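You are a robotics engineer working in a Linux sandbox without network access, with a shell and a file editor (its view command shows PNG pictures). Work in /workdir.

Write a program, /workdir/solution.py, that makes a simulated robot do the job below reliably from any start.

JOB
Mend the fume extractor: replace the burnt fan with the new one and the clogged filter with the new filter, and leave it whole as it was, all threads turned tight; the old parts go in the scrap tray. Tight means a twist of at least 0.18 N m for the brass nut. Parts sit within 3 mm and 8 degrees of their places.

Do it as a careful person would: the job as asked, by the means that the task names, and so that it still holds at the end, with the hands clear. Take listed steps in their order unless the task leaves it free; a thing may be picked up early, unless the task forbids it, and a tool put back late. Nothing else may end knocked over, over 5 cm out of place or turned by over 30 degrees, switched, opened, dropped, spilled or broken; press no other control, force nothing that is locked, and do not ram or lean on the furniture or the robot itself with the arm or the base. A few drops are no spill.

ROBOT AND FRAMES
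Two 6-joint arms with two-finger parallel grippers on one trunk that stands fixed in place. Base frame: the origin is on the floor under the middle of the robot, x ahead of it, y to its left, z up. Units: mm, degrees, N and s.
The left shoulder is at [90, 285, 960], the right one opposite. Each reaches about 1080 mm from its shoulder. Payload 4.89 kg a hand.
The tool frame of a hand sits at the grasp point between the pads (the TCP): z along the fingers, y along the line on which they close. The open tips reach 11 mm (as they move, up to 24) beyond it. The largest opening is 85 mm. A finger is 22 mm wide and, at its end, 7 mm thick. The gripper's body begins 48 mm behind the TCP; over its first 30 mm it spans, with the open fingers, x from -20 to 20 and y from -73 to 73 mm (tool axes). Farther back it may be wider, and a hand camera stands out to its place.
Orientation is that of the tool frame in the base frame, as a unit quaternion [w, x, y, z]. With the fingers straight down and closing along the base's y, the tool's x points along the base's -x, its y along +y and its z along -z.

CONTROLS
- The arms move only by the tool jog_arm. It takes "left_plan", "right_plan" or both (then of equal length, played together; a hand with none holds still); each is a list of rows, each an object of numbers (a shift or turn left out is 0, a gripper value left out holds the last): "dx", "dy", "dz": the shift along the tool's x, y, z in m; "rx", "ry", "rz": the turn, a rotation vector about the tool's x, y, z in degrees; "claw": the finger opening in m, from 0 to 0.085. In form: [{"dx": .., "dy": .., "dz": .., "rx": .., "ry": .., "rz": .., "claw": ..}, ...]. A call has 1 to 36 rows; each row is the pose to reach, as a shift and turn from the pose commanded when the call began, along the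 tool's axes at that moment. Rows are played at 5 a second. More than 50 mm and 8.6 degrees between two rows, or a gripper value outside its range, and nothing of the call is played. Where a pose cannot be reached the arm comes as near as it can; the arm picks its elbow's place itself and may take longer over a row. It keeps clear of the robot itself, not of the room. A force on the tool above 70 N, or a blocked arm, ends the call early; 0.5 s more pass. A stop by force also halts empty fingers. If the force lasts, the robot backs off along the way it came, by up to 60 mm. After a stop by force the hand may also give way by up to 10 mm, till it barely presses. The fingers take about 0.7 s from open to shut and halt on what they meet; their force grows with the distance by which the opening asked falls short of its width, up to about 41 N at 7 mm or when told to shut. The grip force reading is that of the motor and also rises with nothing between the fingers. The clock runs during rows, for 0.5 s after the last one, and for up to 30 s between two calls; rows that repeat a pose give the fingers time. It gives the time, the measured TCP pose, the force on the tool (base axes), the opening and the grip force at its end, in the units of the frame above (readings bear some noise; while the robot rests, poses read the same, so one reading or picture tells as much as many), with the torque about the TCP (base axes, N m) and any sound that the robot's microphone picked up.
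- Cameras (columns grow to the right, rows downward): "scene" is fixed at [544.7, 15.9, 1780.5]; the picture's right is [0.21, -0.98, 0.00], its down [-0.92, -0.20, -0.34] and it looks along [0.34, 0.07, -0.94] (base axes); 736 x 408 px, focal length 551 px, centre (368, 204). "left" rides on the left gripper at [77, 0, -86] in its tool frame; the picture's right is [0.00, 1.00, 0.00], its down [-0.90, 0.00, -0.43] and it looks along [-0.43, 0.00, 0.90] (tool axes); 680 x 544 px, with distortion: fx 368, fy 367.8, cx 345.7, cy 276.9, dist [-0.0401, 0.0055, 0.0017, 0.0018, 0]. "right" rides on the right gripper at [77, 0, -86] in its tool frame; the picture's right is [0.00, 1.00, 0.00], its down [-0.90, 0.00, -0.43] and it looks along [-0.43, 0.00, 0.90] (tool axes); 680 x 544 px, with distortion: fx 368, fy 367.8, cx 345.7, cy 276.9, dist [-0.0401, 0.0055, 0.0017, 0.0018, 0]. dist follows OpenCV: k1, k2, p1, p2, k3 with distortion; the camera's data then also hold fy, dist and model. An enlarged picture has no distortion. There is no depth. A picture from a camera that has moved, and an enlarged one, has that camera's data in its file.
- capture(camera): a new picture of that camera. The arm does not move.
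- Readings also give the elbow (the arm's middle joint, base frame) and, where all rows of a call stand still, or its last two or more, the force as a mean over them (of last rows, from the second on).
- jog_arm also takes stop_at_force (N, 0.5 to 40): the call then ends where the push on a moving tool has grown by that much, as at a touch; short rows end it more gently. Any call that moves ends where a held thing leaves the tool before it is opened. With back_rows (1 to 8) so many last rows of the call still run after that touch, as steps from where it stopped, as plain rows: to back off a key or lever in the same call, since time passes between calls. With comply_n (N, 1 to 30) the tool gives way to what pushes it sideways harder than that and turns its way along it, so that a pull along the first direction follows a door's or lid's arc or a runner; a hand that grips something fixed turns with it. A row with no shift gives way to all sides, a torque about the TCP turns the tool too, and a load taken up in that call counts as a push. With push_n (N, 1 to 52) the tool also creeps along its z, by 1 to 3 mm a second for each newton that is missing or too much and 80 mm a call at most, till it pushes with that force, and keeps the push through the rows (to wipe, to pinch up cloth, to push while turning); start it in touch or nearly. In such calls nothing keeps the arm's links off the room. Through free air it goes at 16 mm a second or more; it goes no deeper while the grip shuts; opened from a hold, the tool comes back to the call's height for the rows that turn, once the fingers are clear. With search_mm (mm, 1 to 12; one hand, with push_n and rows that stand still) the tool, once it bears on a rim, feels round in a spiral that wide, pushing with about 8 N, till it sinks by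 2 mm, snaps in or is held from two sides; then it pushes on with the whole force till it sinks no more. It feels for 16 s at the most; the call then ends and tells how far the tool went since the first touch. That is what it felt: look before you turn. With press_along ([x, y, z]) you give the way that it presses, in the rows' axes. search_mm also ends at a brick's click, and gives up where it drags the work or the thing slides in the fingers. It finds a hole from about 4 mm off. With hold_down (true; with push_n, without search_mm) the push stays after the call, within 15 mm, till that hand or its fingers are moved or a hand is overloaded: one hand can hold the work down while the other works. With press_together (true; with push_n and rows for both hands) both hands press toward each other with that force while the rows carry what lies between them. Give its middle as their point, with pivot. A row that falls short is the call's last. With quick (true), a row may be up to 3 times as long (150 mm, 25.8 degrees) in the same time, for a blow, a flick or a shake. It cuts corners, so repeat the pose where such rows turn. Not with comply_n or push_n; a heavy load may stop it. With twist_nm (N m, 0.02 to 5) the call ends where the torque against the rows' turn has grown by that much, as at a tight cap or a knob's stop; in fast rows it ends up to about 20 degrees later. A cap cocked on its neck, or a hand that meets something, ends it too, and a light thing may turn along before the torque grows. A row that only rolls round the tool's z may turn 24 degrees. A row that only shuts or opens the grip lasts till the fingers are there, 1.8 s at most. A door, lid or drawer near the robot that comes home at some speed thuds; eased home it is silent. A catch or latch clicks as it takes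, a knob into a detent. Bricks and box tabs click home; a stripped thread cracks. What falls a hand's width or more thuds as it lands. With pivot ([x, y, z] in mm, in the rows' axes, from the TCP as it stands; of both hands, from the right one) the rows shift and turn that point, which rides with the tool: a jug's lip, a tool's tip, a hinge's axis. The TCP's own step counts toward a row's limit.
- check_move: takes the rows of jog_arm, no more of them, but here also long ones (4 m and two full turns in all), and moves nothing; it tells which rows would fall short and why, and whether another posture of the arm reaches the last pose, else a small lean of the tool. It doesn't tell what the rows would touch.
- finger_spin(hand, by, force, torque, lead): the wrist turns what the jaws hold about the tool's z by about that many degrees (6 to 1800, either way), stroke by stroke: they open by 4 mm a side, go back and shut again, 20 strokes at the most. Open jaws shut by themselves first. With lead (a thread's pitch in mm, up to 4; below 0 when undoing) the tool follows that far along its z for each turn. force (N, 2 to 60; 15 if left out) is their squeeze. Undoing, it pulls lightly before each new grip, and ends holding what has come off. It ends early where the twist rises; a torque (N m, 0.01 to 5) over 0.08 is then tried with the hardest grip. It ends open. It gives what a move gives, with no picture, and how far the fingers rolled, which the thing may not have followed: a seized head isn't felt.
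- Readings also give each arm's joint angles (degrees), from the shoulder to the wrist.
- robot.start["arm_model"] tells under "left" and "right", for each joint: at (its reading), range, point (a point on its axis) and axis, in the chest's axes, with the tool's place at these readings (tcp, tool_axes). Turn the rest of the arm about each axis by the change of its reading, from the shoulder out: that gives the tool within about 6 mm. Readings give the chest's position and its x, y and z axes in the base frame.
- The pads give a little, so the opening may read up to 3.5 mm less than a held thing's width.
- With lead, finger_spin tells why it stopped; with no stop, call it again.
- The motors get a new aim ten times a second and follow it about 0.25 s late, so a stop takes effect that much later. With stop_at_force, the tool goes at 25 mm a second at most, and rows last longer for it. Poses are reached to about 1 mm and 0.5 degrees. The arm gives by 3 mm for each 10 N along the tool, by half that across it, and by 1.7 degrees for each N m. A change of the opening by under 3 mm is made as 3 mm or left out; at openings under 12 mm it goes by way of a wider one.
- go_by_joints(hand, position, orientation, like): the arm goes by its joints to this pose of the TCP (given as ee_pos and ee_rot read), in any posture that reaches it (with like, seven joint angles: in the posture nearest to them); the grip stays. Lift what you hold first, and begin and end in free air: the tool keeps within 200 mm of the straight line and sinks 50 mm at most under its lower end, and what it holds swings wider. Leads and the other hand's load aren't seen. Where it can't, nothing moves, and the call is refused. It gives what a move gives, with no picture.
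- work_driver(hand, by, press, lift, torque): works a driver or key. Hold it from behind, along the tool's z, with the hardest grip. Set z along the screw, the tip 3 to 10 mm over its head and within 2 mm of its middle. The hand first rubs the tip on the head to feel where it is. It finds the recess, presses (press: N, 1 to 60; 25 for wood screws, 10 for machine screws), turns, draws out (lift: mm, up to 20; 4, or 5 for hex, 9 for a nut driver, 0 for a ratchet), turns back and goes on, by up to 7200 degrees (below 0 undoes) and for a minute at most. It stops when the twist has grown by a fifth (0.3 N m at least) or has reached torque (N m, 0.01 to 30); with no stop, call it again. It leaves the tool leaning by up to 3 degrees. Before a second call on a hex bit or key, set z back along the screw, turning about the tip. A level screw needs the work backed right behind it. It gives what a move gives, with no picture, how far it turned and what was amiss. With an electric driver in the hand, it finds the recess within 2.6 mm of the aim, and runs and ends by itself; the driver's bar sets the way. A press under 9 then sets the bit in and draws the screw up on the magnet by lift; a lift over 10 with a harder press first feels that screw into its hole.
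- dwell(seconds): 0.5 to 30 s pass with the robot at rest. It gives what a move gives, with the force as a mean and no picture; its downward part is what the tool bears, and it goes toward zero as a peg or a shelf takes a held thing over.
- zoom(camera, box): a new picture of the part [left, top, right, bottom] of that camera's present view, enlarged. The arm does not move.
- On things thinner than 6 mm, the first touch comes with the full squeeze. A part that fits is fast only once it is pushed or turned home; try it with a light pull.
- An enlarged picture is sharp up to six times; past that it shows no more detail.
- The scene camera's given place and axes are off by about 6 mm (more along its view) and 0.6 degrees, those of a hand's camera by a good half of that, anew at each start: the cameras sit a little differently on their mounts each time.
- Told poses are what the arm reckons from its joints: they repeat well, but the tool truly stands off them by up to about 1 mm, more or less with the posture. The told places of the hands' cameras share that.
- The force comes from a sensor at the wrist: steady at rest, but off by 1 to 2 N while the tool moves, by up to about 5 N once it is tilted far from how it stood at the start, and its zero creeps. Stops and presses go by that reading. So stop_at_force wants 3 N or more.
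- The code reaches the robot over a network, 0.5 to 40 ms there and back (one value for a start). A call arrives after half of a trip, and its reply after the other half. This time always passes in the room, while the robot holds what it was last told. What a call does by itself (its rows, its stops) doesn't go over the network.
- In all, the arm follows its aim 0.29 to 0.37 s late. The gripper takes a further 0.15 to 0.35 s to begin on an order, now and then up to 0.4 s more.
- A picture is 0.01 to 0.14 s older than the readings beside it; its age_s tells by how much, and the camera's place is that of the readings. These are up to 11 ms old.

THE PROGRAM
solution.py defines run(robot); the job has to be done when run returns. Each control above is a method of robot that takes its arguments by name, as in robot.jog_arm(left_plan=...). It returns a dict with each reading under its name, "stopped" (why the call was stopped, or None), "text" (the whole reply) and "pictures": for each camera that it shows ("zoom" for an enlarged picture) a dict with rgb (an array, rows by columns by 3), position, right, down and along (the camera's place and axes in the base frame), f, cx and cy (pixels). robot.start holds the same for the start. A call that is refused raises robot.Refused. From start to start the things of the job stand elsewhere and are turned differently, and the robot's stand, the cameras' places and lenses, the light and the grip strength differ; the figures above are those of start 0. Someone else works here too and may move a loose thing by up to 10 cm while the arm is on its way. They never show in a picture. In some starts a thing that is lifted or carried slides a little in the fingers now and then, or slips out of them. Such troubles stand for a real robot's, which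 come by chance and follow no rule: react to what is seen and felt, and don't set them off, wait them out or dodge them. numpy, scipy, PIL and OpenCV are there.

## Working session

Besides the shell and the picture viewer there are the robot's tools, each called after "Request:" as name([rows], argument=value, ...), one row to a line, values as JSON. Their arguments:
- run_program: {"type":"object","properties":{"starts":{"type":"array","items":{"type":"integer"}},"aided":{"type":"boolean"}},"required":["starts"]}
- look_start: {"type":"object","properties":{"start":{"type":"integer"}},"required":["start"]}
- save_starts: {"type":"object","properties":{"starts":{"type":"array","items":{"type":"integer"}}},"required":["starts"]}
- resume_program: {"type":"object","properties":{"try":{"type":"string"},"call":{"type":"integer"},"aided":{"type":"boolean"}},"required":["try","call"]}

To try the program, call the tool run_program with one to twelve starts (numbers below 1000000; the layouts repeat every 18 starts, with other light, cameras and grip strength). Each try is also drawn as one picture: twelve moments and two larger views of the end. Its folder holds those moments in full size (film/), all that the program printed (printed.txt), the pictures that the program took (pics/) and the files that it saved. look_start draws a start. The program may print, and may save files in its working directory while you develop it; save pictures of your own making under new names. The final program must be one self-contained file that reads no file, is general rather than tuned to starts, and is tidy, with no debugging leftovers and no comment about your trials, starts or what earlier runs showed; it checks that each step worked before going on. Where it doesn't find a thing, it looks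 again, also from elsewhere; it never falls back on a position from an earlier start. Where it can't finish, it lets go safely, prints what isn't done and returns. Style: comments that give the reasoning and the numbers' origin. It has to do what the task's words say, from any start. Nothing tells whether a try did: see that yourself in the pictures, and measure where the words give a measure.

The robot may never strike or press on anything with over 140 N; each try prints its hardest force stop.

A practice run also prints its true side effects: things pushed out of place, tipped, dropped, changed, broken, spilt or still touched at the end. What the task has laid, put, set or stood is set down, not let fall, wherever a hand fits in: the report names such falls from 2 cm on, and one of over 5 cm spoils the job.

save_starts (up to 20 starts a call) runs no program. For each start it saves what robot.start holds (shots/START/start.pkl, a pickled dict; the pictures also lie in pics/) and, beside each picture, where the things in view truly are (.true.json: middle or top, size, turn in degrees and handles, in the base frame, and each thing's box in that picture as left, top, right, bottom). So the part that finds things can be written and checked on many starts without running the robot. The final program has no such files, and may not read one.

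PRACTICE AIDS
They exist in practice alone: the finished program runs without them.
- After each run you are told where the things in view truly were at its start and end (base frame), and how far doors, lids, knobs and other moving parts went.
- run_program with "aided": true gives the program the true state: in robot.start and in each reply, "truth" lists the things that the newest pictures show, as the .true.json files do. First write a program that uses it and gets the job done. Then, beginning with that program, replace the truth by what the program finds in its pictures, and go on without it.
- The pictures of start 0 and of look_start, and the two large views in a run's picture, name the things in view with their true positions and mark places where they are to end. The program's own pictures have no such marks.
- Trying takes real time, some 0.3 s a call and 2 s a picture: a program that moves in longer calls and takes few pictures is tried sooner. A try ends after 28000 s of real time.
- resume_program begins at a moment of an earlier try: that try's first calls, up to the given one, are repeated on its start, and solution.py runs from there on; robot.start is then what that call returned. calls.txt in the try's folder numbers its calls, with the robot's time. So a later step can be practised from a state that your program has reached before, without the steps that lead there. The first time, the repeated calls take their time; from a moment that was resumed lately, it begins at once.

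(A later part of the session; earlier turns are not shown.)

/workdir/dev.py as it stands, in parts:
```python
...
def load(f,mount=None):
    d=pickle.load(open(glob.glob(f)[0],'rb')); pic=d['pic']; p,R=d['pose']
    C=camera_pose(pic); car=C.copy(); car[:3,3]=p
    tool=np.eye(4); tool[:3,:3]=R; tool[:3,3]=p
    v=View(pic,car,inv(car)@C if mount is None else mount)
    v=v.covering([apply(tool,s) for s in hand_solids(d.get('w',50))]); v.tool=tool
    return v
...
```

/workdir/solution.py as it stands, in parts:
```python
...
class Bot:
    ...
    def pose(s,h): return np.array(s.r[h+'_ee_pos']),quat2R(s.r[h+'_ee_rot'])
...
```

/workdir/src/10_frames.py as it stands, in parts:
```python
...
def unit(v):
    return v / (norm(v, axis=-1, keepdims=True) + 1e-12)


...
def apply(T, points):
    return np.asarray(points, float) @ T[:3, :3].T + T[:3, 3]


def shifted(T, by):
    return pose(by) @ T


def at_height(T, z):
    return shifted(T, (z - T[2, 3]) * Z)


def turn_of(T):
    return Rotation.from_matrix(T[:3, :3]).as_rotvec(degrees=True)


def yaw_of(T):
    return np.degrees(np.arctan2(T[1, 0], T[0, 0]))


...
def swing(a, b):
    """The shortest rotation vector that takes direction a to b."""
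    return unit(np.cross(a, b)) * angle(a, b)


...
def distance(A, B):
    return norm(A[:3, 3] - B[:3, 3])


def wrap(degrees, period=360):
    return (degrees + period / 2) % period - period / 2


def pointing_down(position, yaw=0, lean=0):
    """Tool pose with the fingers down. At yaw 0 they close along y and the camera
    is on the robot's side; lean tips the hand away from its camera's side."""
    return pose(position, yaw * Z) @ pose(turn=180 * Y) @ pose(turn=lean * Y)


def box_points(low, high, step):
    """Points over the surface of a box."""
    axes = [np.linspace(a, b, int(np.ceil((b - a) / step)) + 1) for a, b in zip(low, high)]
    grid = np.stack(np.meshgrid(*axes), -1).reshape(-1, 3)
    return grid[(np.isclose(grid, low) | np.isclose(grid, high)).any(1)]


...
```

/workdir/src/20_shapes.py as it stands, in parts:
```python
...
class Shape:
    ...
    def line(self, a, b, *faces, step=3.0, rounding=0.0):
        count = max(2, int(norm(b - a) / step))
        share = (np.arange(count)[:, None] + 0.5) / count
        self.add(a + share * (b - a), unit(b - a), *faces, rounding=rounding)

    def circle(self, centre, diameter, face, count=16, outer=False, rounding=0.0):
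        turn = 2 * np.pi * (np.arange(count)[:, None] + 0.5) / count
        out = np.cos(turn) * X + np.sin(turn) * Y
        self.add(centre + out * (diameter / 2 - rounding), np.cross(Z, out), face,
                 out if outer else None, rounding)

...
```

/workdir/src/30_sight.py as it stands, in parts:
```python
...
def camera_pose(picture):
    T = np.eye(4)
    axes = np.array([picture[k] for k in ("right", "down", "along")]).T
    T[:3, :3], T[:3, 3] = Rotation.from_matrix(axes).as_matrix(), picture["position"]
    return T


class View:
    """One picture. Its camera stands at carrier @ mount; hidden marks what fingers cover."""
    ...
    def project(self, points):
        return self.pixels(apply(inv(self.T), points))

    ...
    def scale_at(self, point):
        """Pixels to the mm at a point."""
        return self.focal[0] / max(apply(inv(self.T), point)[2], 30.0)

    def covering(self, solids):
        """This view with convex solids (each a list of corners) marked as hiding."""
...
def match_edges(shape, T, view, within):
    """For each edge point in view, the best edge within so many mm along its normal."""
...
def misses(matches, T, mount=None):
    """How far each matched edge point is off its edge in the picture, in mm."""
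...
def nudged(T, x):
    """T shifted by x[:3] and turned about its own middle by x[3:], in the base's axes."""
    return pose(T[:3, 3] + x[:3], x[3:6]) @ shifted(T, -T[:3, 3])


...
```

```bash
cd /workdir && cat > src/00_head.py <<'EOF'
"""Mend the fume extractor."""

import collections
import copy
import itertools

import cv2
import numpy as np
from scipy.spatial.transform import Rotation


EOF
cat > src/40_arm.py <<'EOF'
# ----------------------------------------------------------------------------
# An arm with its gripper and camera.
# ----------------------------------------------------------------------------

class Setback(Exception):
    """A step went wrong in a way that looking again and repeating it can mend."""


class GiveUp(Exception):
    """A step failed too often."""


def tip_of(opening):
    """How far the finger tips reach past the TCP. They swing on 57.5 mm links,
    from 11 mm when open to 24 mm when nearly shut."""
    return np.sqrt(57.5 ** 2 - (opening / 2 - 5.5) ** 2) - 33


def finger_boxes(opening):
    """Pad, finger back and knuckle of both fingers as (low, high) corners, tool frame."""
    tip, y = tip_of(opening), opening / 2
    one = [((-11, y, tip - 38), (11, y + 7.5, tip)),
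           ((-8, y + 7, tip - 46), (8, y + 15, tip - 5)),
           ((-18, y + 4, -60), (18, y + 34, tip - 43))]
    return one + [((a[0], -b[1], a[2]), (b[0], -a[1], b[2])) for a, b in one]


@functools.lru_cache(maxsize=None)
def hand_points(opening):
    """Points over the fingers, and over the gripper's body, the wrist and the camera."""
    rest = [((-20, -73, -100), (20, 73, -48)), ((-55, -40, -290), (45, 40, -83)), ((40, -18, -130), (100, 18, -80))]
    return np.vstack([box_points(*box, 6) for box in finger_boxes(opening)] + [box_points(*box, 16) for box in rest])


Posture = collections.namedtuple("Posture", "stretch roll")
FULL_STRETCH = 817.0    # upper arm and forearm in line, from the arm model
ROLL_LIMIT = 168.0      # the last joint ends at 175 degrees


class Arm:
    def __init__(self, robot, side):
        self.robot, self.side = robot, side
        self.take(robot.start)
        self.aim = self.T       # jog rows count from the pose last commanded
        self.held = None
        model = robot.start["arm_model"][side]
        point, axis = np.array(model["point"]), np.array(model["axis"])
        self.base = robot.start["chest position"] + point[0]
        self.offset = (point[6] - point[0]) @ axis[1]
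        self.mount = inv(self.T) @ camera_pose(robot.start["pictures"][side])
        self.told_mount = self.mount

    def take(self, reply):
        """Keep this arm's readings from a reply."""
        w, x, y, z = reply[self.side + "_ee_rot"]
        self.T = pose(reply[self.side + "_ee_pos"], Rotation.from_quat([x, y, z, w]).as_rotvec(degrees=True))
        self.opening = reply[self.side + "_gripper_width"]
        self.force = np.array(reply[self.side + "_contact_force"])
        self.moment = np.array(reply[self.side + "_moment"])
        self.reply = reply

    def posture(self, T):
        """How far the arm is stretched and its last joint rolled at a tool pose.

        By the arm model the wrist lies 242 mm behind the TCP, a fixed offset beside
        the arm's plane and 100 mm from the forearm's end."""
        wrist = T[:3, 3] - 242 * T[:3, 2] - self.base
        heading = np.arctan2(wrist[1], wrist[0]) - np.arcsin(self.offset / max(norm(wrist[:2]), 140))
        across = np.array([-np.sin(heading), np.cos(heading), 0])
        forearm_end = wrist - self.offset * across - 100 * unit(np.cross(T[:3, 2], across))
        return Posture(norm(forearm_end), np.degrees(np.arctan2(across @ T[:3, 0], across @ T[:3, 1])))

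    def reaches(self, T, spare=6.0):
        stretch, roll = self.posture(T)
        return 330 < stretch < FULL_STRETCH - spare and abs(roll) < ROLL_LIMIT

    def between(self, A, B, step):
        """Poses on the straight way from A to B, rolling the way round that the wrist allows."""
        swings = [swing(-Z, T[:3, 2]) for T in (A, B)]
        yaws = [yaw_of(pose(turn=-s) @ T @ pose(turn=180 * Y)) for s, T in zip(swings, (A, B))]
        roll = self.posture(A).roll - self.posture(B).roll
        turn = roll + wrap(yaws[1] - yaws[0] - roll)
        # Rows may turn 8.6 degrees; the easing below makes the middle ones 1.3 times the mean.
        count = int(1.3 * max(distance(A, B) / step, (abs(turn) + norm(swings[1] - swings[0])) / 8)) + 1
        share = np.arange(1, count + 1) / count
        share -= 0.3 * np.sin(2 * np.pi * share) / (2 * np.pi)
        return [pose((1 - s) * A[:3, 3] + s * B[:3, 3], (1 - s) * swings[0] + s * swings[1])
                @ pointing_down((0, 0, 0), yaws[0] + s * turn) for s in share]

    def play(self, poses, opening=None, **options):
        """One jog through poses. Tells whether it ran to its end."""
        rows = []
        for T in poses:
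            step = inv(self.aim) @ T
            values = np.concatenate([step[:3, 3] / 1000, turn_of(step)]).tolist()
            rows.append(dict(zip(("dx", "dy", "dz", "rx", "ry", "rz"), values)))
            if opening is not None:
                rows[-1]["claw"] = min(opening, 85) / 1000
        self.take(self.robot.jog_arm(**{self.side + "_plan": rows}, **options))
        whole = not self.reply["stopped"] and "out of reach" not in self.reply["text"]
        self.aim = poses[-1] if whole and "push_n" not in options else self.T
        return whole

    def go(self, *targets, step=40.0, opening=None, guard=None):
        """Move through targets; with guard (N), stop at a touch. Tells whether it arrived."""
        poses = [self.aim]
        for target in targets:
            poses += self.between(poses[-1], target, step)
        poses = poses[1:] + [poses[-1]] * 2
        options = {"stop_at_force": guard} if guard else {}
        # Twenty rows turn less than half a turn, so their rotation vectors stay unique.
        for first in range(0, len(poses), 20):
            if not self.play(poses[first:first + 20], opening, **options):
                return False
        return True

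    def settle(self, target, within=0.15):
        """Take out the millimetre or so by which the arm misses its aim."""
        for _ in range(4):
            miss = target[:3, 3] - self.T[:3, 3]
            turn = turn_of(target @ inv(self.T))
            if norm(miss) < within and norm(turn) < 0.2 or norm(miss) > 5:
                return
            self.play([nudged(self.aim, np.concatenate([miss, turn]))] * 3)

    def grip(self, opening):
        self.play([self.aim] * 2, opening)

    def look(self):
        """A picture from the hand, with the fingers masked."""
        picture = self.robot.capture(camera=self.side)["pictures"][self.side]
        # The camera's told axes have one more decimal than the tool's quaternion.
        tool = camera_pose(picture) @ inv(self.told_mount)
        tool[:3, 3] = self.T[:3, 3]
        fingers = [box_points(np.subtract(low, 1.5), np.add(high, 1.5), 999) for low, high in finger_boxes(self.opening)]
        return View(picture, tool, self.mount).covering([apply(tool, corners) for corners in fingers])

    def viewpoint(self, point, turn, away):
        """The tool pose, turned like turn, that has point in the clear part of its
        picture, 12 degrees off the camera's axis on the side away from the fingers."""
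        seen = apply(self.mount, away * np.array([0, -0.21, 0.98]))
        return shifted(turn, point - apply(turn, seen))


EOF
sed -i 's/^import copy$/import copy\nimport functools/' src/00_head.py
cat > build.sh <<'EOF'
#!/bin/bash
# build.sh [extra files...]: concatenates src/*.py (+ extras) into solution.py
cd /workdir; cat src/*.py "$@" > solution.py; python -m pyflakes solution.py 2>/dev/null | head; python -c "import ast;ast.parse(open('/workdir/solution.py').read())"; wc -l solution.py
EOF
chmod +x build.sh
cat > exp_cal.py <<'EOF'
G=dict(plate_r=1.5,plate_hole=7.0,fan_r=1.0,fan_hx=20,fan_hole=4.6,fan_bore=47,label=18,label_z=9,nut_hole=6.4,hub=13,nut_r=1.0,nut_d=25.5,nut_z=-1.5,case_r=3)
import pickle
def calib_poses(arm, point, count=6):
    turns=[pose(turn=t)@pointing_down((0,0,0),yaw) for yaw in range(-180,180,20) for t in [(0,0,0)]+[tilt*np.array([np.cos(a),np.sin(a),0]) for tilt in (12,22) for a in np.radians(range(0,360,45))]]
    cands=[arm.viewpoint(point,t,185) for t in turns]
    cands=[T for T in cands if arm.reaches(T,15) and apply(T,hand_points(85))[:,2].min()>point[2]+45 and abs(arm.posture(T).roll)<150]
    chosen=[min(cands,key=lambda T:arm.posture(T).roll)]
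    while len(chosen)<count:
        chosen.append(max(cands,key=lambda T:min(norm(T[:3,:3]-C[:3,:3])+1.5*norm(T[:3,2]-C[:3,2]) for C in chosen)))
    print(len(cands))
    return sorted(chosen,key=lambda T:arm.posture(T).roll)
def run(robot):
    truth={}
    def note(r):
        for t in r['truth']: truth[t['name']+str(t.get('centre',''))]=t
    note(robot.start)
    arms=[Arm(robot,s) for s in ('left','right')]
    park=lambda a: a.go(pointing_down((480,np.sign(a.base[1])*460,1100),0))
    for a in arms: park(a)
    r=robot.capture(camera='scene'); note(r)
    get=lambda n:[t for t in truth.values() if t['name']==n][0]
    g=np.array(get('intake grille')['centre'])
    out=dict(scene=r['pictures']['scene'],truth=truth,views=[])
    def snap(a,tag):
        v=a.look(); v.image=v.image.astype('u1'); v.hidden=v.hidden.astype('u1'); out['views'].append((a.side,tag,v.__dict__))
    for a in arms:
        for k,T in enumerate(calib_poses(a,g)):
            if k==0: a.go(at_height(T,1020))
            ok=a.go(T); p=a.posture(a.T); j=a.reply[a.side+'_joint angles']
            print(a.side,ok,np.round(T[:3,3]),'miss',np.round(a.T[:3,3]-T[:3,3],1),'roll %.1f %.1f'%(p.roll,j[6]),'str %.1f %.1f'%(p.stretch,np.sqrt(425**2+392.2**2+2*425*392.2*np.cos(np.radians(j[3])))))
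            snap(a,'cal')
        for name in (['new fan','new filter'] if a.side=='left' else ['scrap']):
            t=get(name); c=np.array(t.get('centre',t.get('top')))
            for yaw,away in ((-60,200),(150,300)):
                cands=[a.viewpoint(c,pointing_down((0,0,0),y,l),away) for l in (0,10,-10,20,-20) for y in (yaw,yaw+30,yaw-30)]
                cands=[T for T in cands if a.reaches(T,15)]
                if cands:
                    T=cands[0]; a.go(at_height(a.aim,max(930,a.aim[2,3])),at_height(T,max(930,T[2,3])),T); snap(a,name)
                    e=[np.round(a.T[:3,3]-T[:3,3],2)]
                    a.settle(T); e.append(np.round(a.T[:3,3]-T[:3,3],2)); 
                    T2=shifted(a.aim,-5*Z); a.go(T2,step=2); e.append(np.round(a.T[:3,3]-T[:3,3]+5*Z,2)); print('settle',*e)
        a.go(at_height(a.aim,950)); park(a)
    print(arms[1].reply['text'][-600:])
    pickle.dump(out,open('data.pkl','wb'))
EOF
./build.sh exp_cal.py
```

```text
586 solution.py
```

Request:
run_program(starts=[0], aided=true)

```text
start 0: the program ran to its end; ended at 172 s after 86 calls; force stops 0; side effects: none; picture: runs/012_start0/film.png
truly, at the start (base frame, mm): new fan middle [777.0, 346.0, 772.0], turned -139.0 degrees; fan duct middle [867.0, 50.0, 825.0], turned -90.0 degrees; new filter middle [899.0, 231.0, 770.0], turned -99.0 degrees; intake grille middle [867.0, 50.0, 853.0], turned -90.0 degrees; brass nut middle [867.0, 95.0, 866.0], turned -90.0 degrees; brass nut middle [867.0, 5.0, 866.0], turned -90.0 degrees; burnt fan middle [867.0, 50.0, 808.0], turned -90.0 degrees; clogged filter middle [867.0, 50.0, 840.0], turned -90.0 degrees; scrap top [887.0, -220.0, 766.0], turned -90.0 degrees; blue press top middle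 [831.0, -443.0, 850.0], turned to 0.0 degrees (shut 0.0, open 20.0); gel bottle cap middle [831.0, -443.0, 836.0], turned 154.0 degrees; rechargeable battery middle [987.0, 301.0, 778.0], turned 21.0 degrees; circuit board middle [1005.0, 445.0, 757.0], turned -90.0 degrees; rechargeable battery middle [987.0, 265.0, 778.0], turned 58.0 degrees; hand gel bottle middle [831.0, -443.0, 794.0], turned 154.0 degrees; scrap tray middle [887.0, -220.0, 774.0], turned -90.0 degrees
truly, at the end (base frame, mm): new fan middle [777.0, 346.0, 772.0], turned -139.0 degrees; fan duct middle [867.0, 50.0, 825.0], turned -90.0 degrees; new filter middle [899.0, 231.0, 770.0], turned -99.0 degrees; intake grille middle [867.0, 50.0, 853.0], turned -90.0 degrees; brass nut middle [867.0, 95.0, 866.0], turned -90.0 degrees; brass nut middle [867.0, 5.0, 866.0], turned -90.0 degrees; burnt fan middle [867.0, 50.0, 808.0], turned -90.0 degrees; clogged filter middle [867.0, 50.0, 840.0], turned -90.0 degrees; scrap top [887.0, -220.0, 766.0], turned -90.0 degrees; blue press top middle [831.0, -443.0, 850.0], turned to 0.0 degrees (shut 0.0, open 20.0); gel bottle cap middle [831.0, -443.0, 836.0], turned 154.0 degrees
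truly, parts that move: blue press top turns from 0 (shut) to 20 (open) degrees: 0 at the start, 0 to 0 on the way, 0 at the end
113
left True [841. 104. 932.] miss [ 0.2 -0.2 -0.1] roll -146.9 147.0 str 728.1 728.3
left True [835.  57. 947.] miss [-0.4  0.3  0.2] roll -120.0 120.0 str 745.6 745.8
left True [867.  97. 941.] miss [-0.1  0.  -0.2] roll -51.5 51.5 str 702.6 702.5
left True [868.   4. 941.] miss [-0.4 -0.4 -0.2] roll 17.3 -17.4 str 799.5 799.4
left True [826.  46. 944.] miss [-0.4 -0.3 -0. ] roll 104.3 -104.3 str 683.3 684.0
left True [813.  15. 929.] miss [0.2 0.4 0.2] roll 136.4 -136.4 str 745.3 745.8
settle [-0.66 -0.02  0.11] [0.34 0.58 0.21] [0.34 0.48 0.11]
settle [0.14 0.21 0.07] [ 0.04 -0.09 -0.43] [ 0.04 -0.09  0.17]
settle [-0.36  0.18 -0.19] [0.14 0.18 0.21] [0.34 0.08 0.21]
settle [-0.36 -0.19 -0.13] [-0.16 -0.09 -0.03] [-0.26  0.01  0.17]
58
right True [835.  26. 945.] miss [0.5 0.3 0.3] roll -143.1 -143.1 str 769.3 769.2
right True [827.  83. 938.] miss [ 0.4 -0.4 -0.1] roll -74.4 -74.3 str 757.4 757.3
right True [866.  45. 953.] miss [-0.1  0.4 -0.1] roll -19.2 -19.1 str 761.1 761.2
right True [861.  38. 952.] miss [-0.   0.2  0.2] roll 42.1 42.2 str 763.0 763.5
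right True [873. -16. 928.] miss [0.3 0.  0.5] roll 93.1 93.2 str 782.1 782.4
right True [824.  46. 943.] miss [-0.   0.4  0.1] roll 147.1 147.1 str 794.0 794.3
settle [-0.13  0.44  0.51] [-0.13  0.24  0.21] [-0.03 -0.56 -0.19]
settle [-0.5   0.19 -0.04] [ 0.1  -0.21 -0.14] [ 0.4  -0.51  0.46]
joint angles: [-23.9, -12.3, 0.0, 107.2, 94.8, 90.0, -24.0]
left_elbow: [-20.1, 377.0, 1375.1]
right_ee_pos: [479.8, -459.9, 1099.9]
right_ee_rot: [0.0, -0.002, 1.0, 0.002]
right_contact_force: [-0.4, 0.6, -0.2]
right_mean force: [-0.63, 0.26, -0.13]
right_moment: [-0.08, -0.05, 0.01]
right_gripper_width: 85.0
right_grasp_force: 0.0
right_joint angles: [-24.0, -12.3, 0.0, 107.1, 94.8, 89.9, -24.3]
right_elbow: [-19.9, -376.9, 1375.0]
right joints allow a turn about the tool's z of: [200.0, -150.0]
chest position: [0.0, 0.0, 959.9]
chest axes: [[1.0, 0.0, 0.0], [0.0, 1.0, 0.0], [0.0, 0.0, 1.0]]
```

```bash
cd /workdir && cat > exp_db.py <<'EOF'
def run(robot):
    a=Arm(robot,'left')
    T=pointing_down((800,0,930),-90)
    a.go(T)
    e=lambda: ' '.join('%5.1f'%v for v in a.T[:3,3]-T[:3,3])
    print('arrive',e())
    for k in range(2): a.play([a.aim]*3); print('hold',e())
    a.take(robot.dwell(seconds=2)); print('dwell',e())
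    for ax in (X,Y):
        s=[]
        for d in (.2,.4,.6,.8,1,1.2,1.4,1.2,1,.8,.6,.4,.2,0):
            a.play([shifted(T,d*ax)]*3); s.append('%.1f:%s'%(d,e()))
        print(*s,sep=' |')
    s=[]
    for d in (-1,-2,-3,-4,-6,-8,-10,-15,-20,-30):
        a.play([shifted(T,d*Z)]*3); s.append('%.1f:%s'%(d,e()))
    print(*s,sep=' |')
    print(a.reply['text'][:300])
EOF
./build.sh exp_db.py
```

```text
560 solution.py
```

Request:
run_program(starts=[5])

```text
start 5: the program ran to its end; ended at 54 s after 42 calls; force stops 0; side effects: none; picture: runs/013_start5/film.png
truly, at the start (base frame, mm): new fan middle [616.0, 80.0, 772.0], turned 22.0 degrees; fan duct middle [717.0, 0.0, 825.0], turned -90.0 degrees; new filter middle [613.0, 246.0, 770.0], turned 124.0 degrees; intake grille middle [717.0, 0.0, 853.0], turned -90.0 degrees; brass nut middle [717.0, 45.0, 866.0], turned -90.0 degrees; brass nut middle [717.0, -45.0, 866.0], turned -90.0 degrees; burnt fan middle [717.0, 0.0, 808.0], turned -90.0 degrees; clogged filter middle [717.0, 0.0, 840.0], turned -90.0 degrees; scrap top [737.0, -270.0, 766.0], turned -90.0 degrees; blue press top middle [681.0, -493.0, 850.0], turned to 0.0 degrees (shut 0.0, open 20.0); extractor case middle [717.0, 0.0, 816.0], turned -90.0 degrees; gel bottle cap middle [681.0, -493.0, 836.0], turned 154.0 degrees; project board middle [682.0, 0.0, 756.0], turned -90.0 degrees; scrap tray middle [737.0, -270.0, 774.0], turned -90.0 degrees
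truly, at the end (base frame, mm): new fan middle [616.0, 80.0, 772.0], turned 22.0 degrees; fan duct middle [717.0, 0.0, 825.0], turned -90.0 degrees; new filter middle [613.0, 246.0, 770.0], turned 124.0 degrees; intake grille middle [717.0, 0.0, 853.0], turned -90.0 degrees; brass nut middle [717.0, 45.0, 866.0], turned -90.0 degrees; brass nut middle [717.0, -45.0, 866.0], turned -90.0 degrees; burnt fan middle [717.0, 0.0, 808.0], turned -90.0 degrees; clogged filter middle [717.0, 0.0, 840.0], turned -90.0 degrees; scrap top [737.0, -270.0, 766.0], turned -90.0 degrees; extractor case middle [717.0, 0.0, 816.0], turned -90.0 degrees; project board middle [682.0, 0.0, 756.0], turned -90.0 degrees; rechargeable battery middle [837.0, 179.0, 778.0], turned 95.0 degrees; large steel washer middle [928.0, -102.0, 752.0], turned -90.0 degrees; rechargeable battery middle [873.0, 179.0, 778.0], turned -16.0 degrees; rechargeable battery middle [837.0, 215.0, 778.0], turned 58.0 degrees; rechargeable battery middle [873.0, 215.0, 778.0], turned -53.0 degrees
truly, parts that move: blue press top turns from 0 (shut) to 20 (open) degrees: 0 at the start, 0 to 0 on the way, 0 at the end
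arrive  -0.1   0.6  -0.3
hold  -0.1   0.7  -0.3
hold  -0.1   0.7  -0.3
dwell  -0.1   0.7  -0.3
0.2:  0.4  -0.2  -0.2 |0.4:  0.4  -0.1  -0.2 |0.6:  1.1   0.7  -0.2 |0.8:  1.1   0.7  -0.2 |1.0:  1.1   0.6  -0.2 |1.2:  1.1   0.6  -0.2 |1.4:  1.1   0.6  -0.2 |1.2:  1.1   0.6  -0.2 |1.0:  1.2   0.7  -0.2 |0.8:  1.1   0.7  -0.2 |0.6:  1.1   0.7  -0.2 |0.4:  1.1   0.7  -0.2 |0.2:  1.1   0.7  -0.2 |0.0:  0.4  -0.0  -0.3
0.2:  0.4  -0.0  -0.4 |0.4:  0.5   1.2  -0.2 |0.6:  0.5   1.3  -0.3 |0.8:  0.5   1.2  -0.3 |1.0:  0.5   1.3  -0.3 |1.2:  0.5   1.3  -0.3 |1.4:  0.5   1.2  -0.3 |1.2:  0.5   1.3  -0.3 |1.0:  0.5   1.2  -0.3 |0.8:  0.5   1.3  -0.3 |0.6:  0.5   1.2  -0.3 |0.4:  0.5   1.3  -0.3 |0.2:  0.5   1.3  -0.3 |0.0:  0.3  -0.1  -0.2
-1.0:  0.4  -0.1  -1.2 |-2.0:  0.3  -0.1  -2.2 |-3.0:  0.1  -0.3  -3.2 |-4.0:  0.4  -0.2  -4.1 |-6.0:  1.0   0.6  -6.3 |-8.0:  1.2   0.3  -8.3 |-10.0:  1.0   0.3 -10.4 |-15.0:  0.8   0.4 -14.6 |-20.0:  1.0   0.3 -19.9 |-30.0:  0.6   0.5 -29.8
t: 54.2
left_ee_pos: [800.6, 0.5, 900.2]
left_ee_rot: [0.001, 0.707, 0.707, -0.002]
left_contact_force: [-0.2, -0.2, 0.2]
left_mean force: [0.01, -0.08, 0.14]
left_moment: [0.01, -0.02, 0.01]
left_gripper_width: 85.2
left_grasp_force: 0.2
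left_joint angles: [20.4, 56.0, 0.0, 42.2, 98.2, 89.8, -69.6]
```

```bash
cd /workdir && cat > exp_db.py <<'EOF'
def run(robot):
    import pickle
    a=Arm(robot,'left')
    T=pointing_down((800,0,930),-90)
    a.go(T); log=[]
    def rec(tag): log.append((tag,a.aim[:3,3]-T[:3,3],a.T[:3,3]-T[:3,3],turn_of(a.T@inv(T)),np.array(a.reply['left_elbow'])))
    for tag,ax in (('x',X),('y',Y)):
        for d in list(np.arange(0,5,.2))+list(np.arange(5,-.1,-.2)):
            a.play([shifted(T,d*ax)]*2); rec(tag)
    for d in list(np.arange(0,3,.2))+[1,1,1,1,1]:
        a.go(shifted(T,d*Y+10*Z)); a.go(shifted(T,d*Y),step=3); rec('app')
    for d in np.arange(0,20,.5):
        a.play([shifted(T,-d*Z)]*2); rec('z')
    pickle.dump(log,open('log.pkl','wb'))
EOF
./build.sh exp_db.py
```

```text
556 solution.py
```

Request:
run_program(starts=[5], aided=true)

```text
start 5: the program ran to its end; ended at 208 s after 183 calls; force stops 0; side effects: none; picture: runs/014_start5/film.png
truly, at the start (base frame, mm): new fan middle [616.0, 80.0, 772.0], turned 22.0 degrees; fan duct middle [717.0, 0.0, 825.0], turned -90.0 degrees; new filter middle [613.0, 246.0, 770.0], turned 124.0 degrees; intake grille middle [717.0, 0.0, 853.0], turned -90.0 degrees; brass nut middle [717.0, 45.0, 866.0], turned -90.0 degrees; brass nut middle [717.0, -45.0, 866.0], turned -90.0 degrees; burnt fan middle [717.0, 0.0, 808.0], turned -90.0 degrees; clogged filter middle [717.0, 0.0, 840.0], turned -90.0 degrees; scrap top [737.0, -270.0, 766.0], turned -90.0 degrees; blue press top middle [681.0, -493.0, 850.0], turned to 0.0 degrees (shut 0.0, open 20.0); extractor case middle [717.0, 0.0, 816.0], turned -90.0 degrees; gel bottle cap middle [681.0, -493.0, 836.0], turned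 154.0 degrees; project board middle [682.0, 0.0, 756.0], turned -90.0 degrees; scrap tray middle [737.0, -270.0, 774.0], turned -90.0 degrees
truly, at the end (base frame, mm): new fan middle [616.0, 80.0, 772.0], turned 22.0 degrees; fan duct middle [717.0, 0.0, 825.0], turned -90.0 degrees; new filter middle [613.0, 246.0, 770.0], turned 124.0 degrees; intake grille middle [717.0, 0.0, 853.0], turned -90.0 degrees; brass nut middle [717.0, 45.0, 866.0], turned -90.0 degrees; brass nut middle [717.0, -45.0, 866.0], turned -90.0 degrees; burnt fan middle [717.0, 0.0, 808.0], turned -90.0 degrees; clogged filter middle [717.0, 0.0, 840.0], turned -90.0 degrees; scrap top [737.0, -270.0, 766.0], turned -90.0 degrees; extractor case middle [717.0, 0.0, 816.0], turned -90.0 degrees; project board middle [682.0, 0.0, 756.0], turned -90.0 degrees; rechargeable battery middle [837.0, 179.0, 778.0], turned 95.0 degrees; large steel washer middle [928.0, -102.0, 752.0], turned -90.0 degrees; rechargeable battery middle [873.0, 179.0, 778.0], turned -16.0 degrees; rechargeable battery middle [837.0, 215.0, 778.0], turned 58.0 degrees; rechargeable battery middle [873.0, 215.0, 778.0], turned -53.0 degrees
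truly, parts that move: blue press top turns from 0 (shut) to 20 (open) degrees: 0 at the start, 0 to 0 on the way, 0 at the end
```

```bash
cd /workdir && python - <<'EOF'
import pickle,numpy as np,cv2,glob
log=pickle.load(open(sorted(glob.glob('runs/*/log.pkl'))[-1],'rb'))
im=np.full((900,1400,3),255,'u1')
for r,tag in enumerate(('x','y','app','z')):
    L=[l for l in log if l[0]==tag]
    y0=110+r*220; cv2.line(im,(0,y0),(1400,y0),(0,0,0))
    for s in (-1,1): cv2.line(im,(0,y0+s*80),(1400,y0+s*80),(200,200,200))
    cv2.putText(im,tag+' error (R=x G=y B=z, grey lines +-1mm)',(5,y0-90),0,.6,(0,0,0))
    for c,col in enumerate(((0,0,255),(0,160,0),(255,0,0))):
        pts=np.array([(20+k*26,y0-80*(l[2]-l[1])[c]) for k,l in enumerate(L)]).astype(np.int32)
        cv2.polylines(im,[pts],False,col,2)
        for p in pts: cv2.circle(im,tuple(map(int,p)),3,col,-1)
cv2.imwrite('view/a.png',im)
EOF
```

```text
(no output)
```

View /workdir/view/a.png

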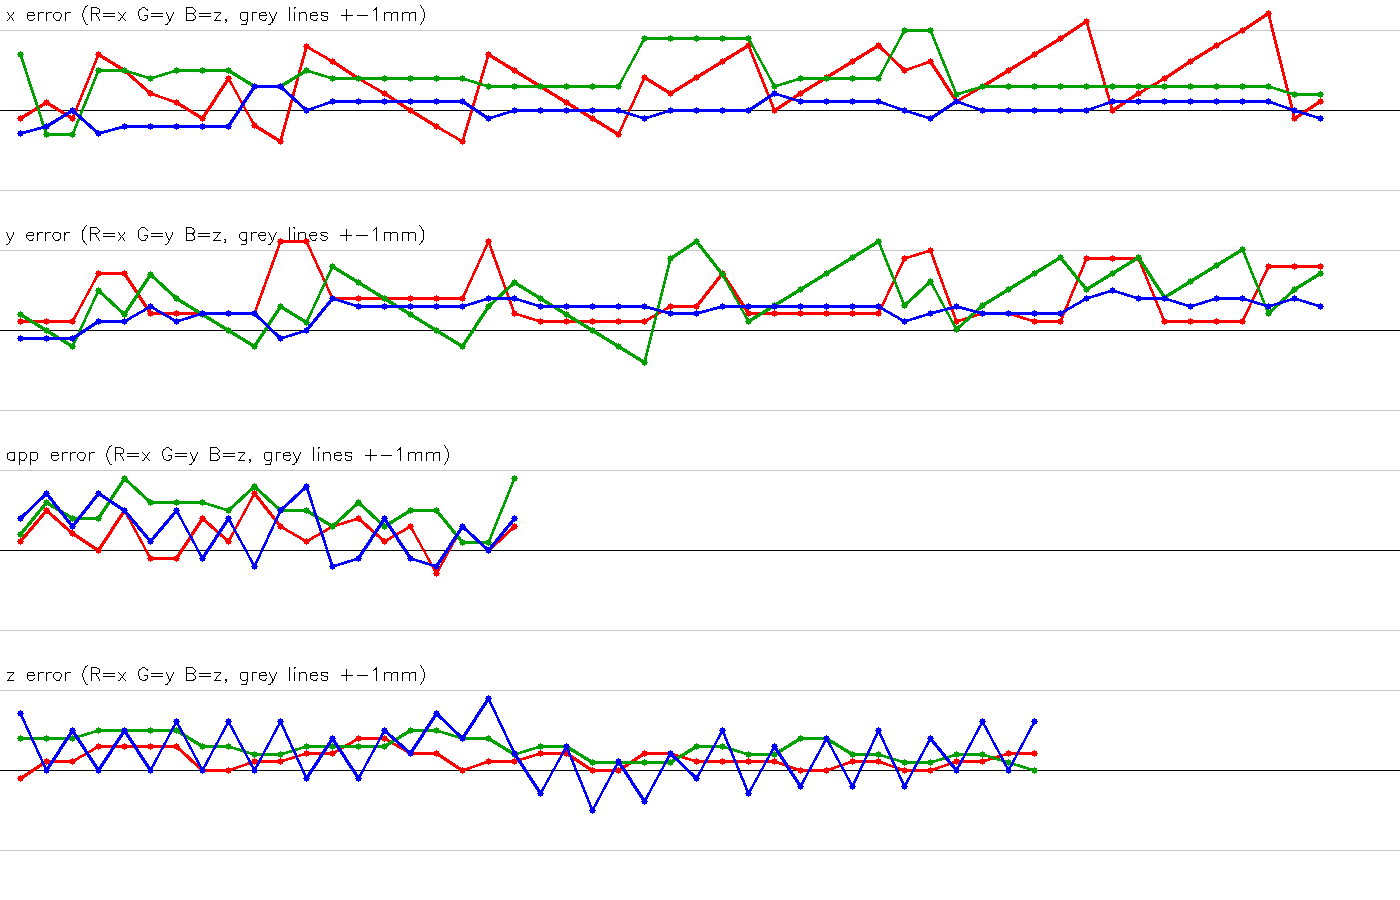

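```bash
cd /workdir
python - <<'EOF'
s=open('exp_cal.py').read()
import re
s='\n'.join(l for l in s.split('\n') if not l.strip().startswith(('print(','e=[','a.settle','T2=')))
open('exp_cal.py','w').write(s)
EOF
./build.sh exp_cal.py
```

```text
580 solution.py
```

Request:
run_program(starts=[19,23,24,27,30,32], aided=true)

```text
start 19: the program ran to its end; ended at 125 s after 56 calls; force stops 0; side effects: none; picture: runs/015_start19/film.png
truly, at the start (base frame, mm): new fan middle [706.0, 200.0, 772.0], turned -132.0 degrees; fan duct middle [817.0, -50.0, 825.0], turned -90.0 degrees; new filter middle [827.0, 155.0, 770.0], turned 122.0 degrees; intake grille middle [817.0, -50.0, 853.0], turned -90.0 degrees; brass nut middle [817.0, -5.0, 866.0], turned -90.0 degrees; brass nut middle [817.0, -95.0, 866.0], turned -90.0 degrees; burnt fan middle [817.0, -50.0, 808.0], turned -90.0 degrees; clogged filter middle [817.0, -50.0, 840.0], turned -90.0 degrees; scrap top [837.0, -320.0, 766.0], turned -90.0 degrees; blue press top middle [781.0, -543.0, 850.0], turned to 0.0 degrees (shut 0.0, open 20.0); gel bottle cap middle [781.0, -543.0, 836.0], turned 154.0 degrees; scrap tray middle [837.0, -320.0, 774.0], turned -90.0 degrees; hand gel bottle middle [781.0, -543.0, 794.0], turned 154.0 degrees
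truly, at the end (base frame, mm): new fan middle [706.0, 200.0, 772.0], turned -132.0 degrees; fan duct middle [817.0, -50.0, 825.0], turned -90.0 degrees; new filter middle [827.0, 155.0, 770.0], turned 122.0 degrees; intake grille middle [817.0, -50.0, 853.0], turned -90.0 degrees; brass nut middle [817.0, -5.0, 866.0], turned -90.0 degrees; brass nut middle [817.0, -95.0, 866.0], turned -90.0 degrees; burnt fan middle [817.0, -50.0, 808.0], turned -90.0 degrees; clogged filter middle [817.0, -50.0, 840.0], turned -90.0 degrees; scrap top [837.0, -320.0, 766.0], turned -90.0 degrees; blue press top middle [781.0, -543.0, 850.0], turned to 0.0 degrees (shut 0.0, open 20.0); gel bottle cap middle [781.0, -543.0, 836.0], turned 154.0 degrees; hand gel bottle middle [781.0, -543.0, 794.0], turned 154.0 degrees
truly, parts that move: blue press top turns from 0 (shut) to 20 (open) degrees: 0 at the start, 0 to 0 on the way, 0 at the end

start 23: the program ran to its end; ended at 127 s after 56 calls; force stops 0; side effects: none; picture: runs/015_start23/film.png
truly, at the start (base frame, mm): new fan middle [616.0, 80.0, 772.0], turned 22.0 degrees; fan duct middle [717.0, 0.0, 825.0], turned -90.0 degrees; new filter middle [613.0, 246.0, 770.0], turned 124.0 degrees; intake grille middle [717.0, 0.0, 853.0], turned -90.0 degrees; brass nut middle [717.0, 45.0, 866.0], turned -90.0 degrees; brass nut middle [717.0, -45.0, 866.0], turned -90.0 degrees; burnt fan middle [717.0, 0.0, 808.0], turned -90.0 degrees; clogged filter middle [717.0, 0.0, 840.0], turned -90.0 degrees; scrap top [737.0, -270.0, 766.0], turned -90.0 degrees; scrap tray middle [737.0, -270.0, 774.0], turned -90.0 degrees; extractor case middle [717.0, 0.0, 816.0], turned -90.0 degrees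; project board middle [682.0, 0.0, 756.0], turned -90.0 degrees; rechargeable battery middle [837.0, 251.0, 778.0], turned 21.0 degrees; blue press top middle [681.0, -493.0, 850.0], turned to 0.0 degrees (shut 0.0, open 20.0); rechargeable battery middle [837.0, 215.0, 778.0], turned 58.0 degrees; gel bottle cap middle [681.0, -493.0, 836.0], turned 154.0 degrees
truly, at the end (base frame, mm): new fan middle [616.0, 80.0, 772.0], turned 22.0 degrees; fan duct middle [717.0, 0.0, 825.0], turned -90.0 degrees; new filter middle [613.0, 246.0, 770.0], turned 124.0 degrees; intake grille middle [717.0, 0.0, 853.0], turned -90.0 degrees; brass nut middle [717.0, 45.0, 866.0], turned -90.0 degrees; brass nut middle [717.0, -45.0, 866.0], turned -90.0 degrees; burnt fan middle [717.0, 0.0, 808.0], turned -90.0 degrees; clogged filter middle [717.0, 0.0, 840.0], turned -90.0 degrees; scrap top [737.0, -270.0, 766.0], turned -90.0 degrees; blue press top middle [681.0, -493.0, 850.0], turned to 0.0 degrees (shut 0.0, open 20.0); gel bottle cap middle [681.0, -493.0, 836.0], turned 154.0 degrees; hand gel bottle middle [681.0, -493.0, 794.0], turned 154.0 degrees
truly, parts that move: blue press top turns from 0 (shut) to 20 (open) degrees: 0 at the start, 0 to 0 on the way, 0 at the end

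start 24: the program ran to its end; ended at 120 s after 57 calls; force stops 0; side effects: none; picture: runs/015_start24/film.png
truly, at the start (base frame, mm): new fan middle [551.0, -93.0, 772.0], turned 2.0 degrees; fan duct middle [667.0, -100.0, 825.0], turned -90.0 degrees; new filter middle [579.0, 83.0, 770.0], turned -97.0 degrees; intake grille middle [667.0, -100.0, 853.0], turned -90.0 degrees; brass nut middle [667.0, -55.0, 866.0], turned -90.0 degrees; brass nut middle [667.0, -145.0, 866.0], turned -90.0 degrees; burnt fan middle [667.0, -100.0, 808.0], turned -90.0 degrees; clogged filter middle [667.0, -100.0, 840.0], turned -90.0 degrees; scrap top [687.0, -370.0, 766.0], turned -90.0 degrees; blue press top middle [631.0, -593.0, 850.0], turned to 0.0 degrees (shut 0.0, open 20.0); rechargeable battery middle [787.0, 151.0, 778.0], turned 21.0 degrees; rechargeable battery middle [787.0, 115.0, 778.0], turned 58.0 degrees; gel bottle cap middle [631.0, -593.0, 836.0], turned 154.0 degrees; rechargeable battery middle [787.0, 79.0, 778.0], turned 95.0 degrees; rechargeable battery middle [823.0, 151.0, 778.0], turned -90.0 degrees; rechargeable battery middle [823.0, 115.0, 778.0], turned -53.0 degrees
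truly, at the end (base frame, mm): new fan middle [551.0, -93.0, 772.0], turned 2.0 degrees; fan duct middle [667.0, -100.0, 825.0], turned -90.0 degrees; new filter middle [579.0, 83.0, 770.0], turned -97.0 degrees; intake grille middle [667.0, -100.0, 853.0], turned -90.0 degrees; brass nut middle [667.0, -55.0, 866.0], turned -90.0 degrees; brass nut middle [667.0, -145.0, 866.0], turned -90.0 degrees; burnt fan middle [667.0, -100.0, 808.0], turned -90.0 degrees; clogged filter middle [667.0, -100.0, 840.0], turned -90.0 degrees; scrap top [687.0, -370.0, 766.0], turned -90.0 degrees; blue press top middle [631.0, -593.0, 850.0], turned to 0.0 degrees (shut 0.0, open 20.0); gel bottle cap middle [631.0, -593.0, 836.0], turned 154.0 degrees; hand gel bottle middle [631.0, -593.0, 794.0], turned 154.0 degrees; scrap tray middle [687.0, -370.0, 774.0], turned -90.0 degrees
truly, parts that move: blue press top turns from 0 (shut) to 20 (open) degrees: 0 at the start, 0 to 0 on the way, 0 at the end

start 27: the program ran to its end; ended at 135 s after 59 calls; force stops 0; side effects: none; picture: runs/015_start27/film.png
truly, at the start (base frame, mm): new fan middle [922.0, 198.0, 769.0], turned -30.0 degrees; fan duct middle [817.0, 100.0, 825.0], turned -90.0 degrees; new filter middle [841.0, 425.0, 770.0], turned -114.0 degrees; intake grille middle [817.0, 100.0, 853.0], turned -90.0 degrees; brass nut middle [817.0, 145.0, 866.0], turned -90.0 degrees; brass nut middle [817.0, 55.0, 866.0], turned -90.0 degrees; burnt fan middle [817.0, 100.0, 808.0], turned -90.0 degrees; clogged filter middle [817.0, 100.0, 840.0], turned -90.0 degrees; scrap top [837.0, -170.0, 766.0], turned -90.0 degrees; scrap tray middle [837.0, -170.0, 774.0], turned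 -90.0 degrees; blue press top middle [781.0, -393.0, 850.0], turned to 0.0 degrees (shut 0.0, open 20.0); gel bottle cap middle [781.0, -393.0, 836.0], turned 154.0 degrees; project board middle [782.0, 100.0, 756.0], turned -90.0 degrees; extractor case middle [817.0, 100.0, 816.0], turned -90.0 degrees; rechargeable battery middle [937.0, 351.0, 778.0], turned 21.0 degrees; rechargeable battery middle [937.0, 315.0, 778.0], turned 58.0 degrees
truly, at the end (base frame, mm): new fan middle [922.0, 198.0, 769.0], turned -30.0 degrees; fan duct middle [817.0, 100.0, 825.0], turned -90.0 degrees; new filter middle [841.0, 425.0, 770.0], turned -114.0 degrees; intake grille middle [817.0, 100.0, 853.0], turned -90.0 degrees; brass nut middle [817.0, 145.0, 866.0], turned -90.0 degrees; brass nut middle [817.0, 55.0, 866.0], turned -90.0 degrees; clogged filter middle [817.0, 100.0, 840.0], turned -90.0 degrees; scrap top [837.0, -170.0, 766.0], turned -90.0 degrees; blue press top middle [781.0, -393.0, 850.0], turned to 0.0 degrees (shut 0.0, open 20.0); gel bottle cap middle [781.0, -393.0, 836.0], turned 154.0 degrees; hand gel bottle middle [781.0, -393.0, 794.0], turned 154.0 degrees
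truly, parts that move: blue press top turns from 0 (shut) to 20 (open) degrees: 0 at the start, 0 to 0 on the way, 0 at the end; test button slides from 0 (shut) to 2 (open) mm: -0 at the start, -0 to -0 on the way, -0 at the end

start 30: the program ran to its end; ended at 127 s after 56 calls; force stops 0; side effects: none; picture: runs/015_start30/film.png
truly, at the start (base frame, mm): new fan middle [866.0, -6.0, 771.0], turned -128.0 degrees; fan duct middle [767.0, -100.0, 825.0], turned -90.0 degrees; new filter middle [788.0, 181.0, 770.0], turned 101.0 degrees; intake grille middle [767.0, -100.0, 853.0], turned -90.0 degrees; brass nut middle [767.0, -55.0, 866.0], turned -90.0 degrees; brass nut middle [767.0, -145.0, 866.0], turned -90.0 degrees; burnt fan middle [767.0, -100.0, 808.0], turned -90.0 degrees; clogged filter middle [767.0, -100.0, 840.0], turned -90.0 degrees; scrap top [787.0, -370.0, 766.0], turned -90.0 degrees; rechargeable battery middle [887.0, 151.0, 778.0], turned 21.0 degrees; blue press top middle [731.0, -593.0, 850.0], turned to 0.0 degrees (shut 0.0, open 20.0); rechargeable battery middle [887.0, 115.0, 778.0], turned 58.0 degrees; gel bottle cap middle [731.0, -593.0, 836.0], turned 154.0 degrees; rechargeable battery middle [887.0, 79.0, 778.0], turned 95.0 degrees; scrap tray middle [787.0, -370.0, 774.0], turned -90.0 degrees; rechargeable battery middle [923.0, 151.0, 778.0], turned -90.0 degrees
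truly, at the end (base frame, mm): new fan middle [866.0, -6.0, 771.0], turned -128.0 degrees; fan duct middle [767.0, -100.0, 825.0], turned -90.0 degrees; new filter middle [788.0, 181.0, 770.0], turned 101.0 degrees; intake grille middle [767.0, -100.0, 853.0], turned -90.0 degrees; brass nut middle [767.0, -55.0, 866.0], turned -90.0 degrees; brass nut middle [767.0, -145.0, 866.0], turned -90.0 degrees; burnt fan middle [767.0, -100.0, 808.0], turned -90.0 degrees; clogged filter middle [767.0, -100.0, 840.0], turned -90.0 degrees; scrap top [787.0, -370.0, 766.0], turned -90.0 degrees; blue press top middle [731.0, -593.0, 850.0], turned to 0.0 degrees (shut 0.0, open 20.0); gel bottle cap middle [731.0, -593.0, 836.0], turned 154.0 degrees; hand gel bottle middle [731.0, -593.0, 794.0], turned 154.0 degrees
truly, parts that move: blue press top turns from 0 (shut) to 20 (open) degrees: 0 at the start, 0 to 0 on the way, 0 at the end; test button slides from 0 (shut) to 2 (open) mm: -0 at the start, -0 to -0 on the way, -0 at the end

start 32: the program ran to its end; ended at 133 s after 58 calls; force stops 0; side effects: none; picture: runs/015_start32/film.png
truly, at the start (base frame, mm): new fan middle [688.0, 188.0, 772.0], turned 36.0 degrees; fan duct middle [817.0, 100.0, 825.0], turned -90.0 degrees; new filter middle [784.0, 270.0, 770.0], turned -112.0 degrees; intake grille middle [817.0, 100.0, 853.0], turned -90.0 degrees; brass nut middle [817.0, 145.0, 866.0], turned -90.0 degrees; brass nut middle [817.0, 55.0, 866.0], turned -90.0 degrees; burnt fan middle [817.0, 100.0, 808.0], turned -90.0 degrees; clogged filter middle [817.0, 100.0, 840.0], turned -90.0 degrees; scrap top [837.0, -170.0, 766.0], turned -90.0 degrees; blue press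 top middle [781.0, -393.0, 850.0], turned to 0.0 degrees (shut 0.0, open 20.0); gel bottle cap middle [781.0, -393.0, 836.0], turned 154.0 degrees; scrap tray middle [837.0, -170.0, 774.0], turned -90.0 degrees
truly, at the end (base frame, mm): new fan middle [688.0, 188.0, 772.0], turned 36.0 degrees; fan duct middle [817.0, 100.0, 825.0], turned -90.0 degrees; new filter middle [784.0, 270.0, 770.0], turned -112.0 degrees; intake grille middle [817.0, 100.0, 853.0], turned -90.0 degrees; brass nut middle [817.0, 145.0, 866.0], turned -90.0 degrees; brass nut middle [817.0, 55.0, 866.0], turned -90.0 degrees; burnt fan middle [817.0, 100.0, 808.0], turned -90.0 degrees; clogged filter middle [817.0, 100.0, 840.0], turned -90.0 degrees; scrap top [837.0, -170.0, 766.0], turned -90.0 degrees; blue press top middle [781.0, -393.0, 850.0], turned to 0.0 degrees (shut 0.0, open 20.0); gel bottle cap middle [781.0, -393.0, 836.0], turned 154.0 degrees; hand gel bottle middle [781.0, -393.0, 794.0], turned 154.0 degrees
truly, parts that move: blue press top turns from 0 (shut) to 20 (open) degrees: 0 at the start, 0 to 0 on the way, 0 at the end
```

```bash
cd /workdir && cat > dev.py <<'EOF'
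import pickle,glob,sys,time,os
from PIL import Image
G=dict(plate_r=1.5,plate_hole=7.0,fan_r=1.0,fan_hx=20,fan_hole=4.6,fan_bore=47,label=18,label_z=9,nut_hole=6.4,hub=13,nut_r=1.0,nut_d=25.5,nut_z=-1.5,case_r=3)
for f in sorted(glob.glob('/workdir/src/*.py')): exec(compile(open(f).read(),f,'exec'))
np.set_printoptions(precision=2,suppress=True,linewidth=200)
def load(f,mount=None):
    d=pickle.load(open(glob.glob(f)[0],'rb')); pic=d['pic']; p,R=d['pose']
    C=camera_pose(pic); car=C@inv(NOMINAL); car[:3,3]=p
    v=View(pic,car,inv(car)@C if mount is None else mount)
    return v.covering([apply(car,box_points(np.subtract(a,1.5),np.add(b,1.5),999)) for a,b in finger_boxes(d.get('w',50))])
NOMINAL=np.eye(4); NOMINAL[:3,:3]=np.array([[0,1,0],[-.9017,0,-.4325],[-.4325,0,.9017]]).T; NOMINAL[:3,:3]=Rotation.from_matrix(NOMINAL[:3,:3]).as_matrix(); NOMINAL[:3,3]=77,0,-86
def unpack(d):
    v=View.__new__(View); v.__dict__.update(d); v.image=v.image.astype('f4'); v.hidden=v.hidden.astype('f4'); v.cache={}; return v
def data(f):
    d=pickle.load(open(f,'rb')); d['views']=[(s,t,unpack(v)) for s,t,v in d['views']]; d['truth']=list(d['truth'].values()); return d
def true(d,name,k=0):
    t=[t for t in d['truth'] if t['name']==name][k]; return pose(t['centre'],t['yaw']*Z)
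DATA=sorted(glob.glob('/workdir/runs/01[25]_*/data.pkl'))
def draw(shape,T,view,tol=0.4,im=None):
    if im is None: im=view.image.astype('u1').copy(); im[view.hidden>0]//=2
    m=match_edges(shape,T,view,tol); uv=view.project(apply(T,m.points)); ok=m.found&(np.abs(misses([m],T))<max(0.3,.7/view.scale_at(T[:3,3])))
    for p,o in zip(uv,ok): cv2.circle(im,(int(p[0]*16),int(p[1]*16)),16,(0,255,0) if o else (255,0,0),-1,cv2.LINE_AA,4)
    return im
def crop(im,view,T,size,out=330):
    c=view.project(T[:3,3]); r=size/2*view.scale_at(T[:3,3]); s=out/2/r
    return cv2.warpAffine(im,np.array([[s,0,out/2-s*c[0]],[0,s,out/2-s*c[1]]]),(out,out),flags=cv2.INTER_CUBIC)
def sheet(ims,cols,out='/workdir/view/a.png',width=1600):
    h=max(i.shape[0] for i in ims); w=max(i.shape[1] for i in ims)
    S=np.zeros((h*((len(ims)+cols-1)//cols),w*cols,3),'u1')
    for k,i in enumerate(ims): S[k//cols*h:k//cols*h+i.shape[0],k%cols*w:k%cols*w+i.shape[1]]=i
    I=Image.fromarray(S)
    if I.width>width: I=I.resize((width,int(I.height*width/I.width)),Image.LANCZOS)
    I.save(out)
EOF
cat > t1.py <<'EOF'
from dev import *
ims=[]
for k,f in enumerate(DATA):
    d=data(f); V=d['views']
    for i in (k%6,6,7,len(V)-1-k%2):
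        v=V[i][2]; im=v.image.astype('u1').copy()
        cs,_=cv2.findContours((v.hidden>0).astype('u1'),cv2.RETR_LIST,cv2.CHAIN_APPROX_SIMPLE); cv2.drawContours(im,cs,-1,(255,0,255),1)
        ims.append(im)
sheet(ims[:24],6,width=2000)
EOF
python t1.py
```

```text
(no output)
```

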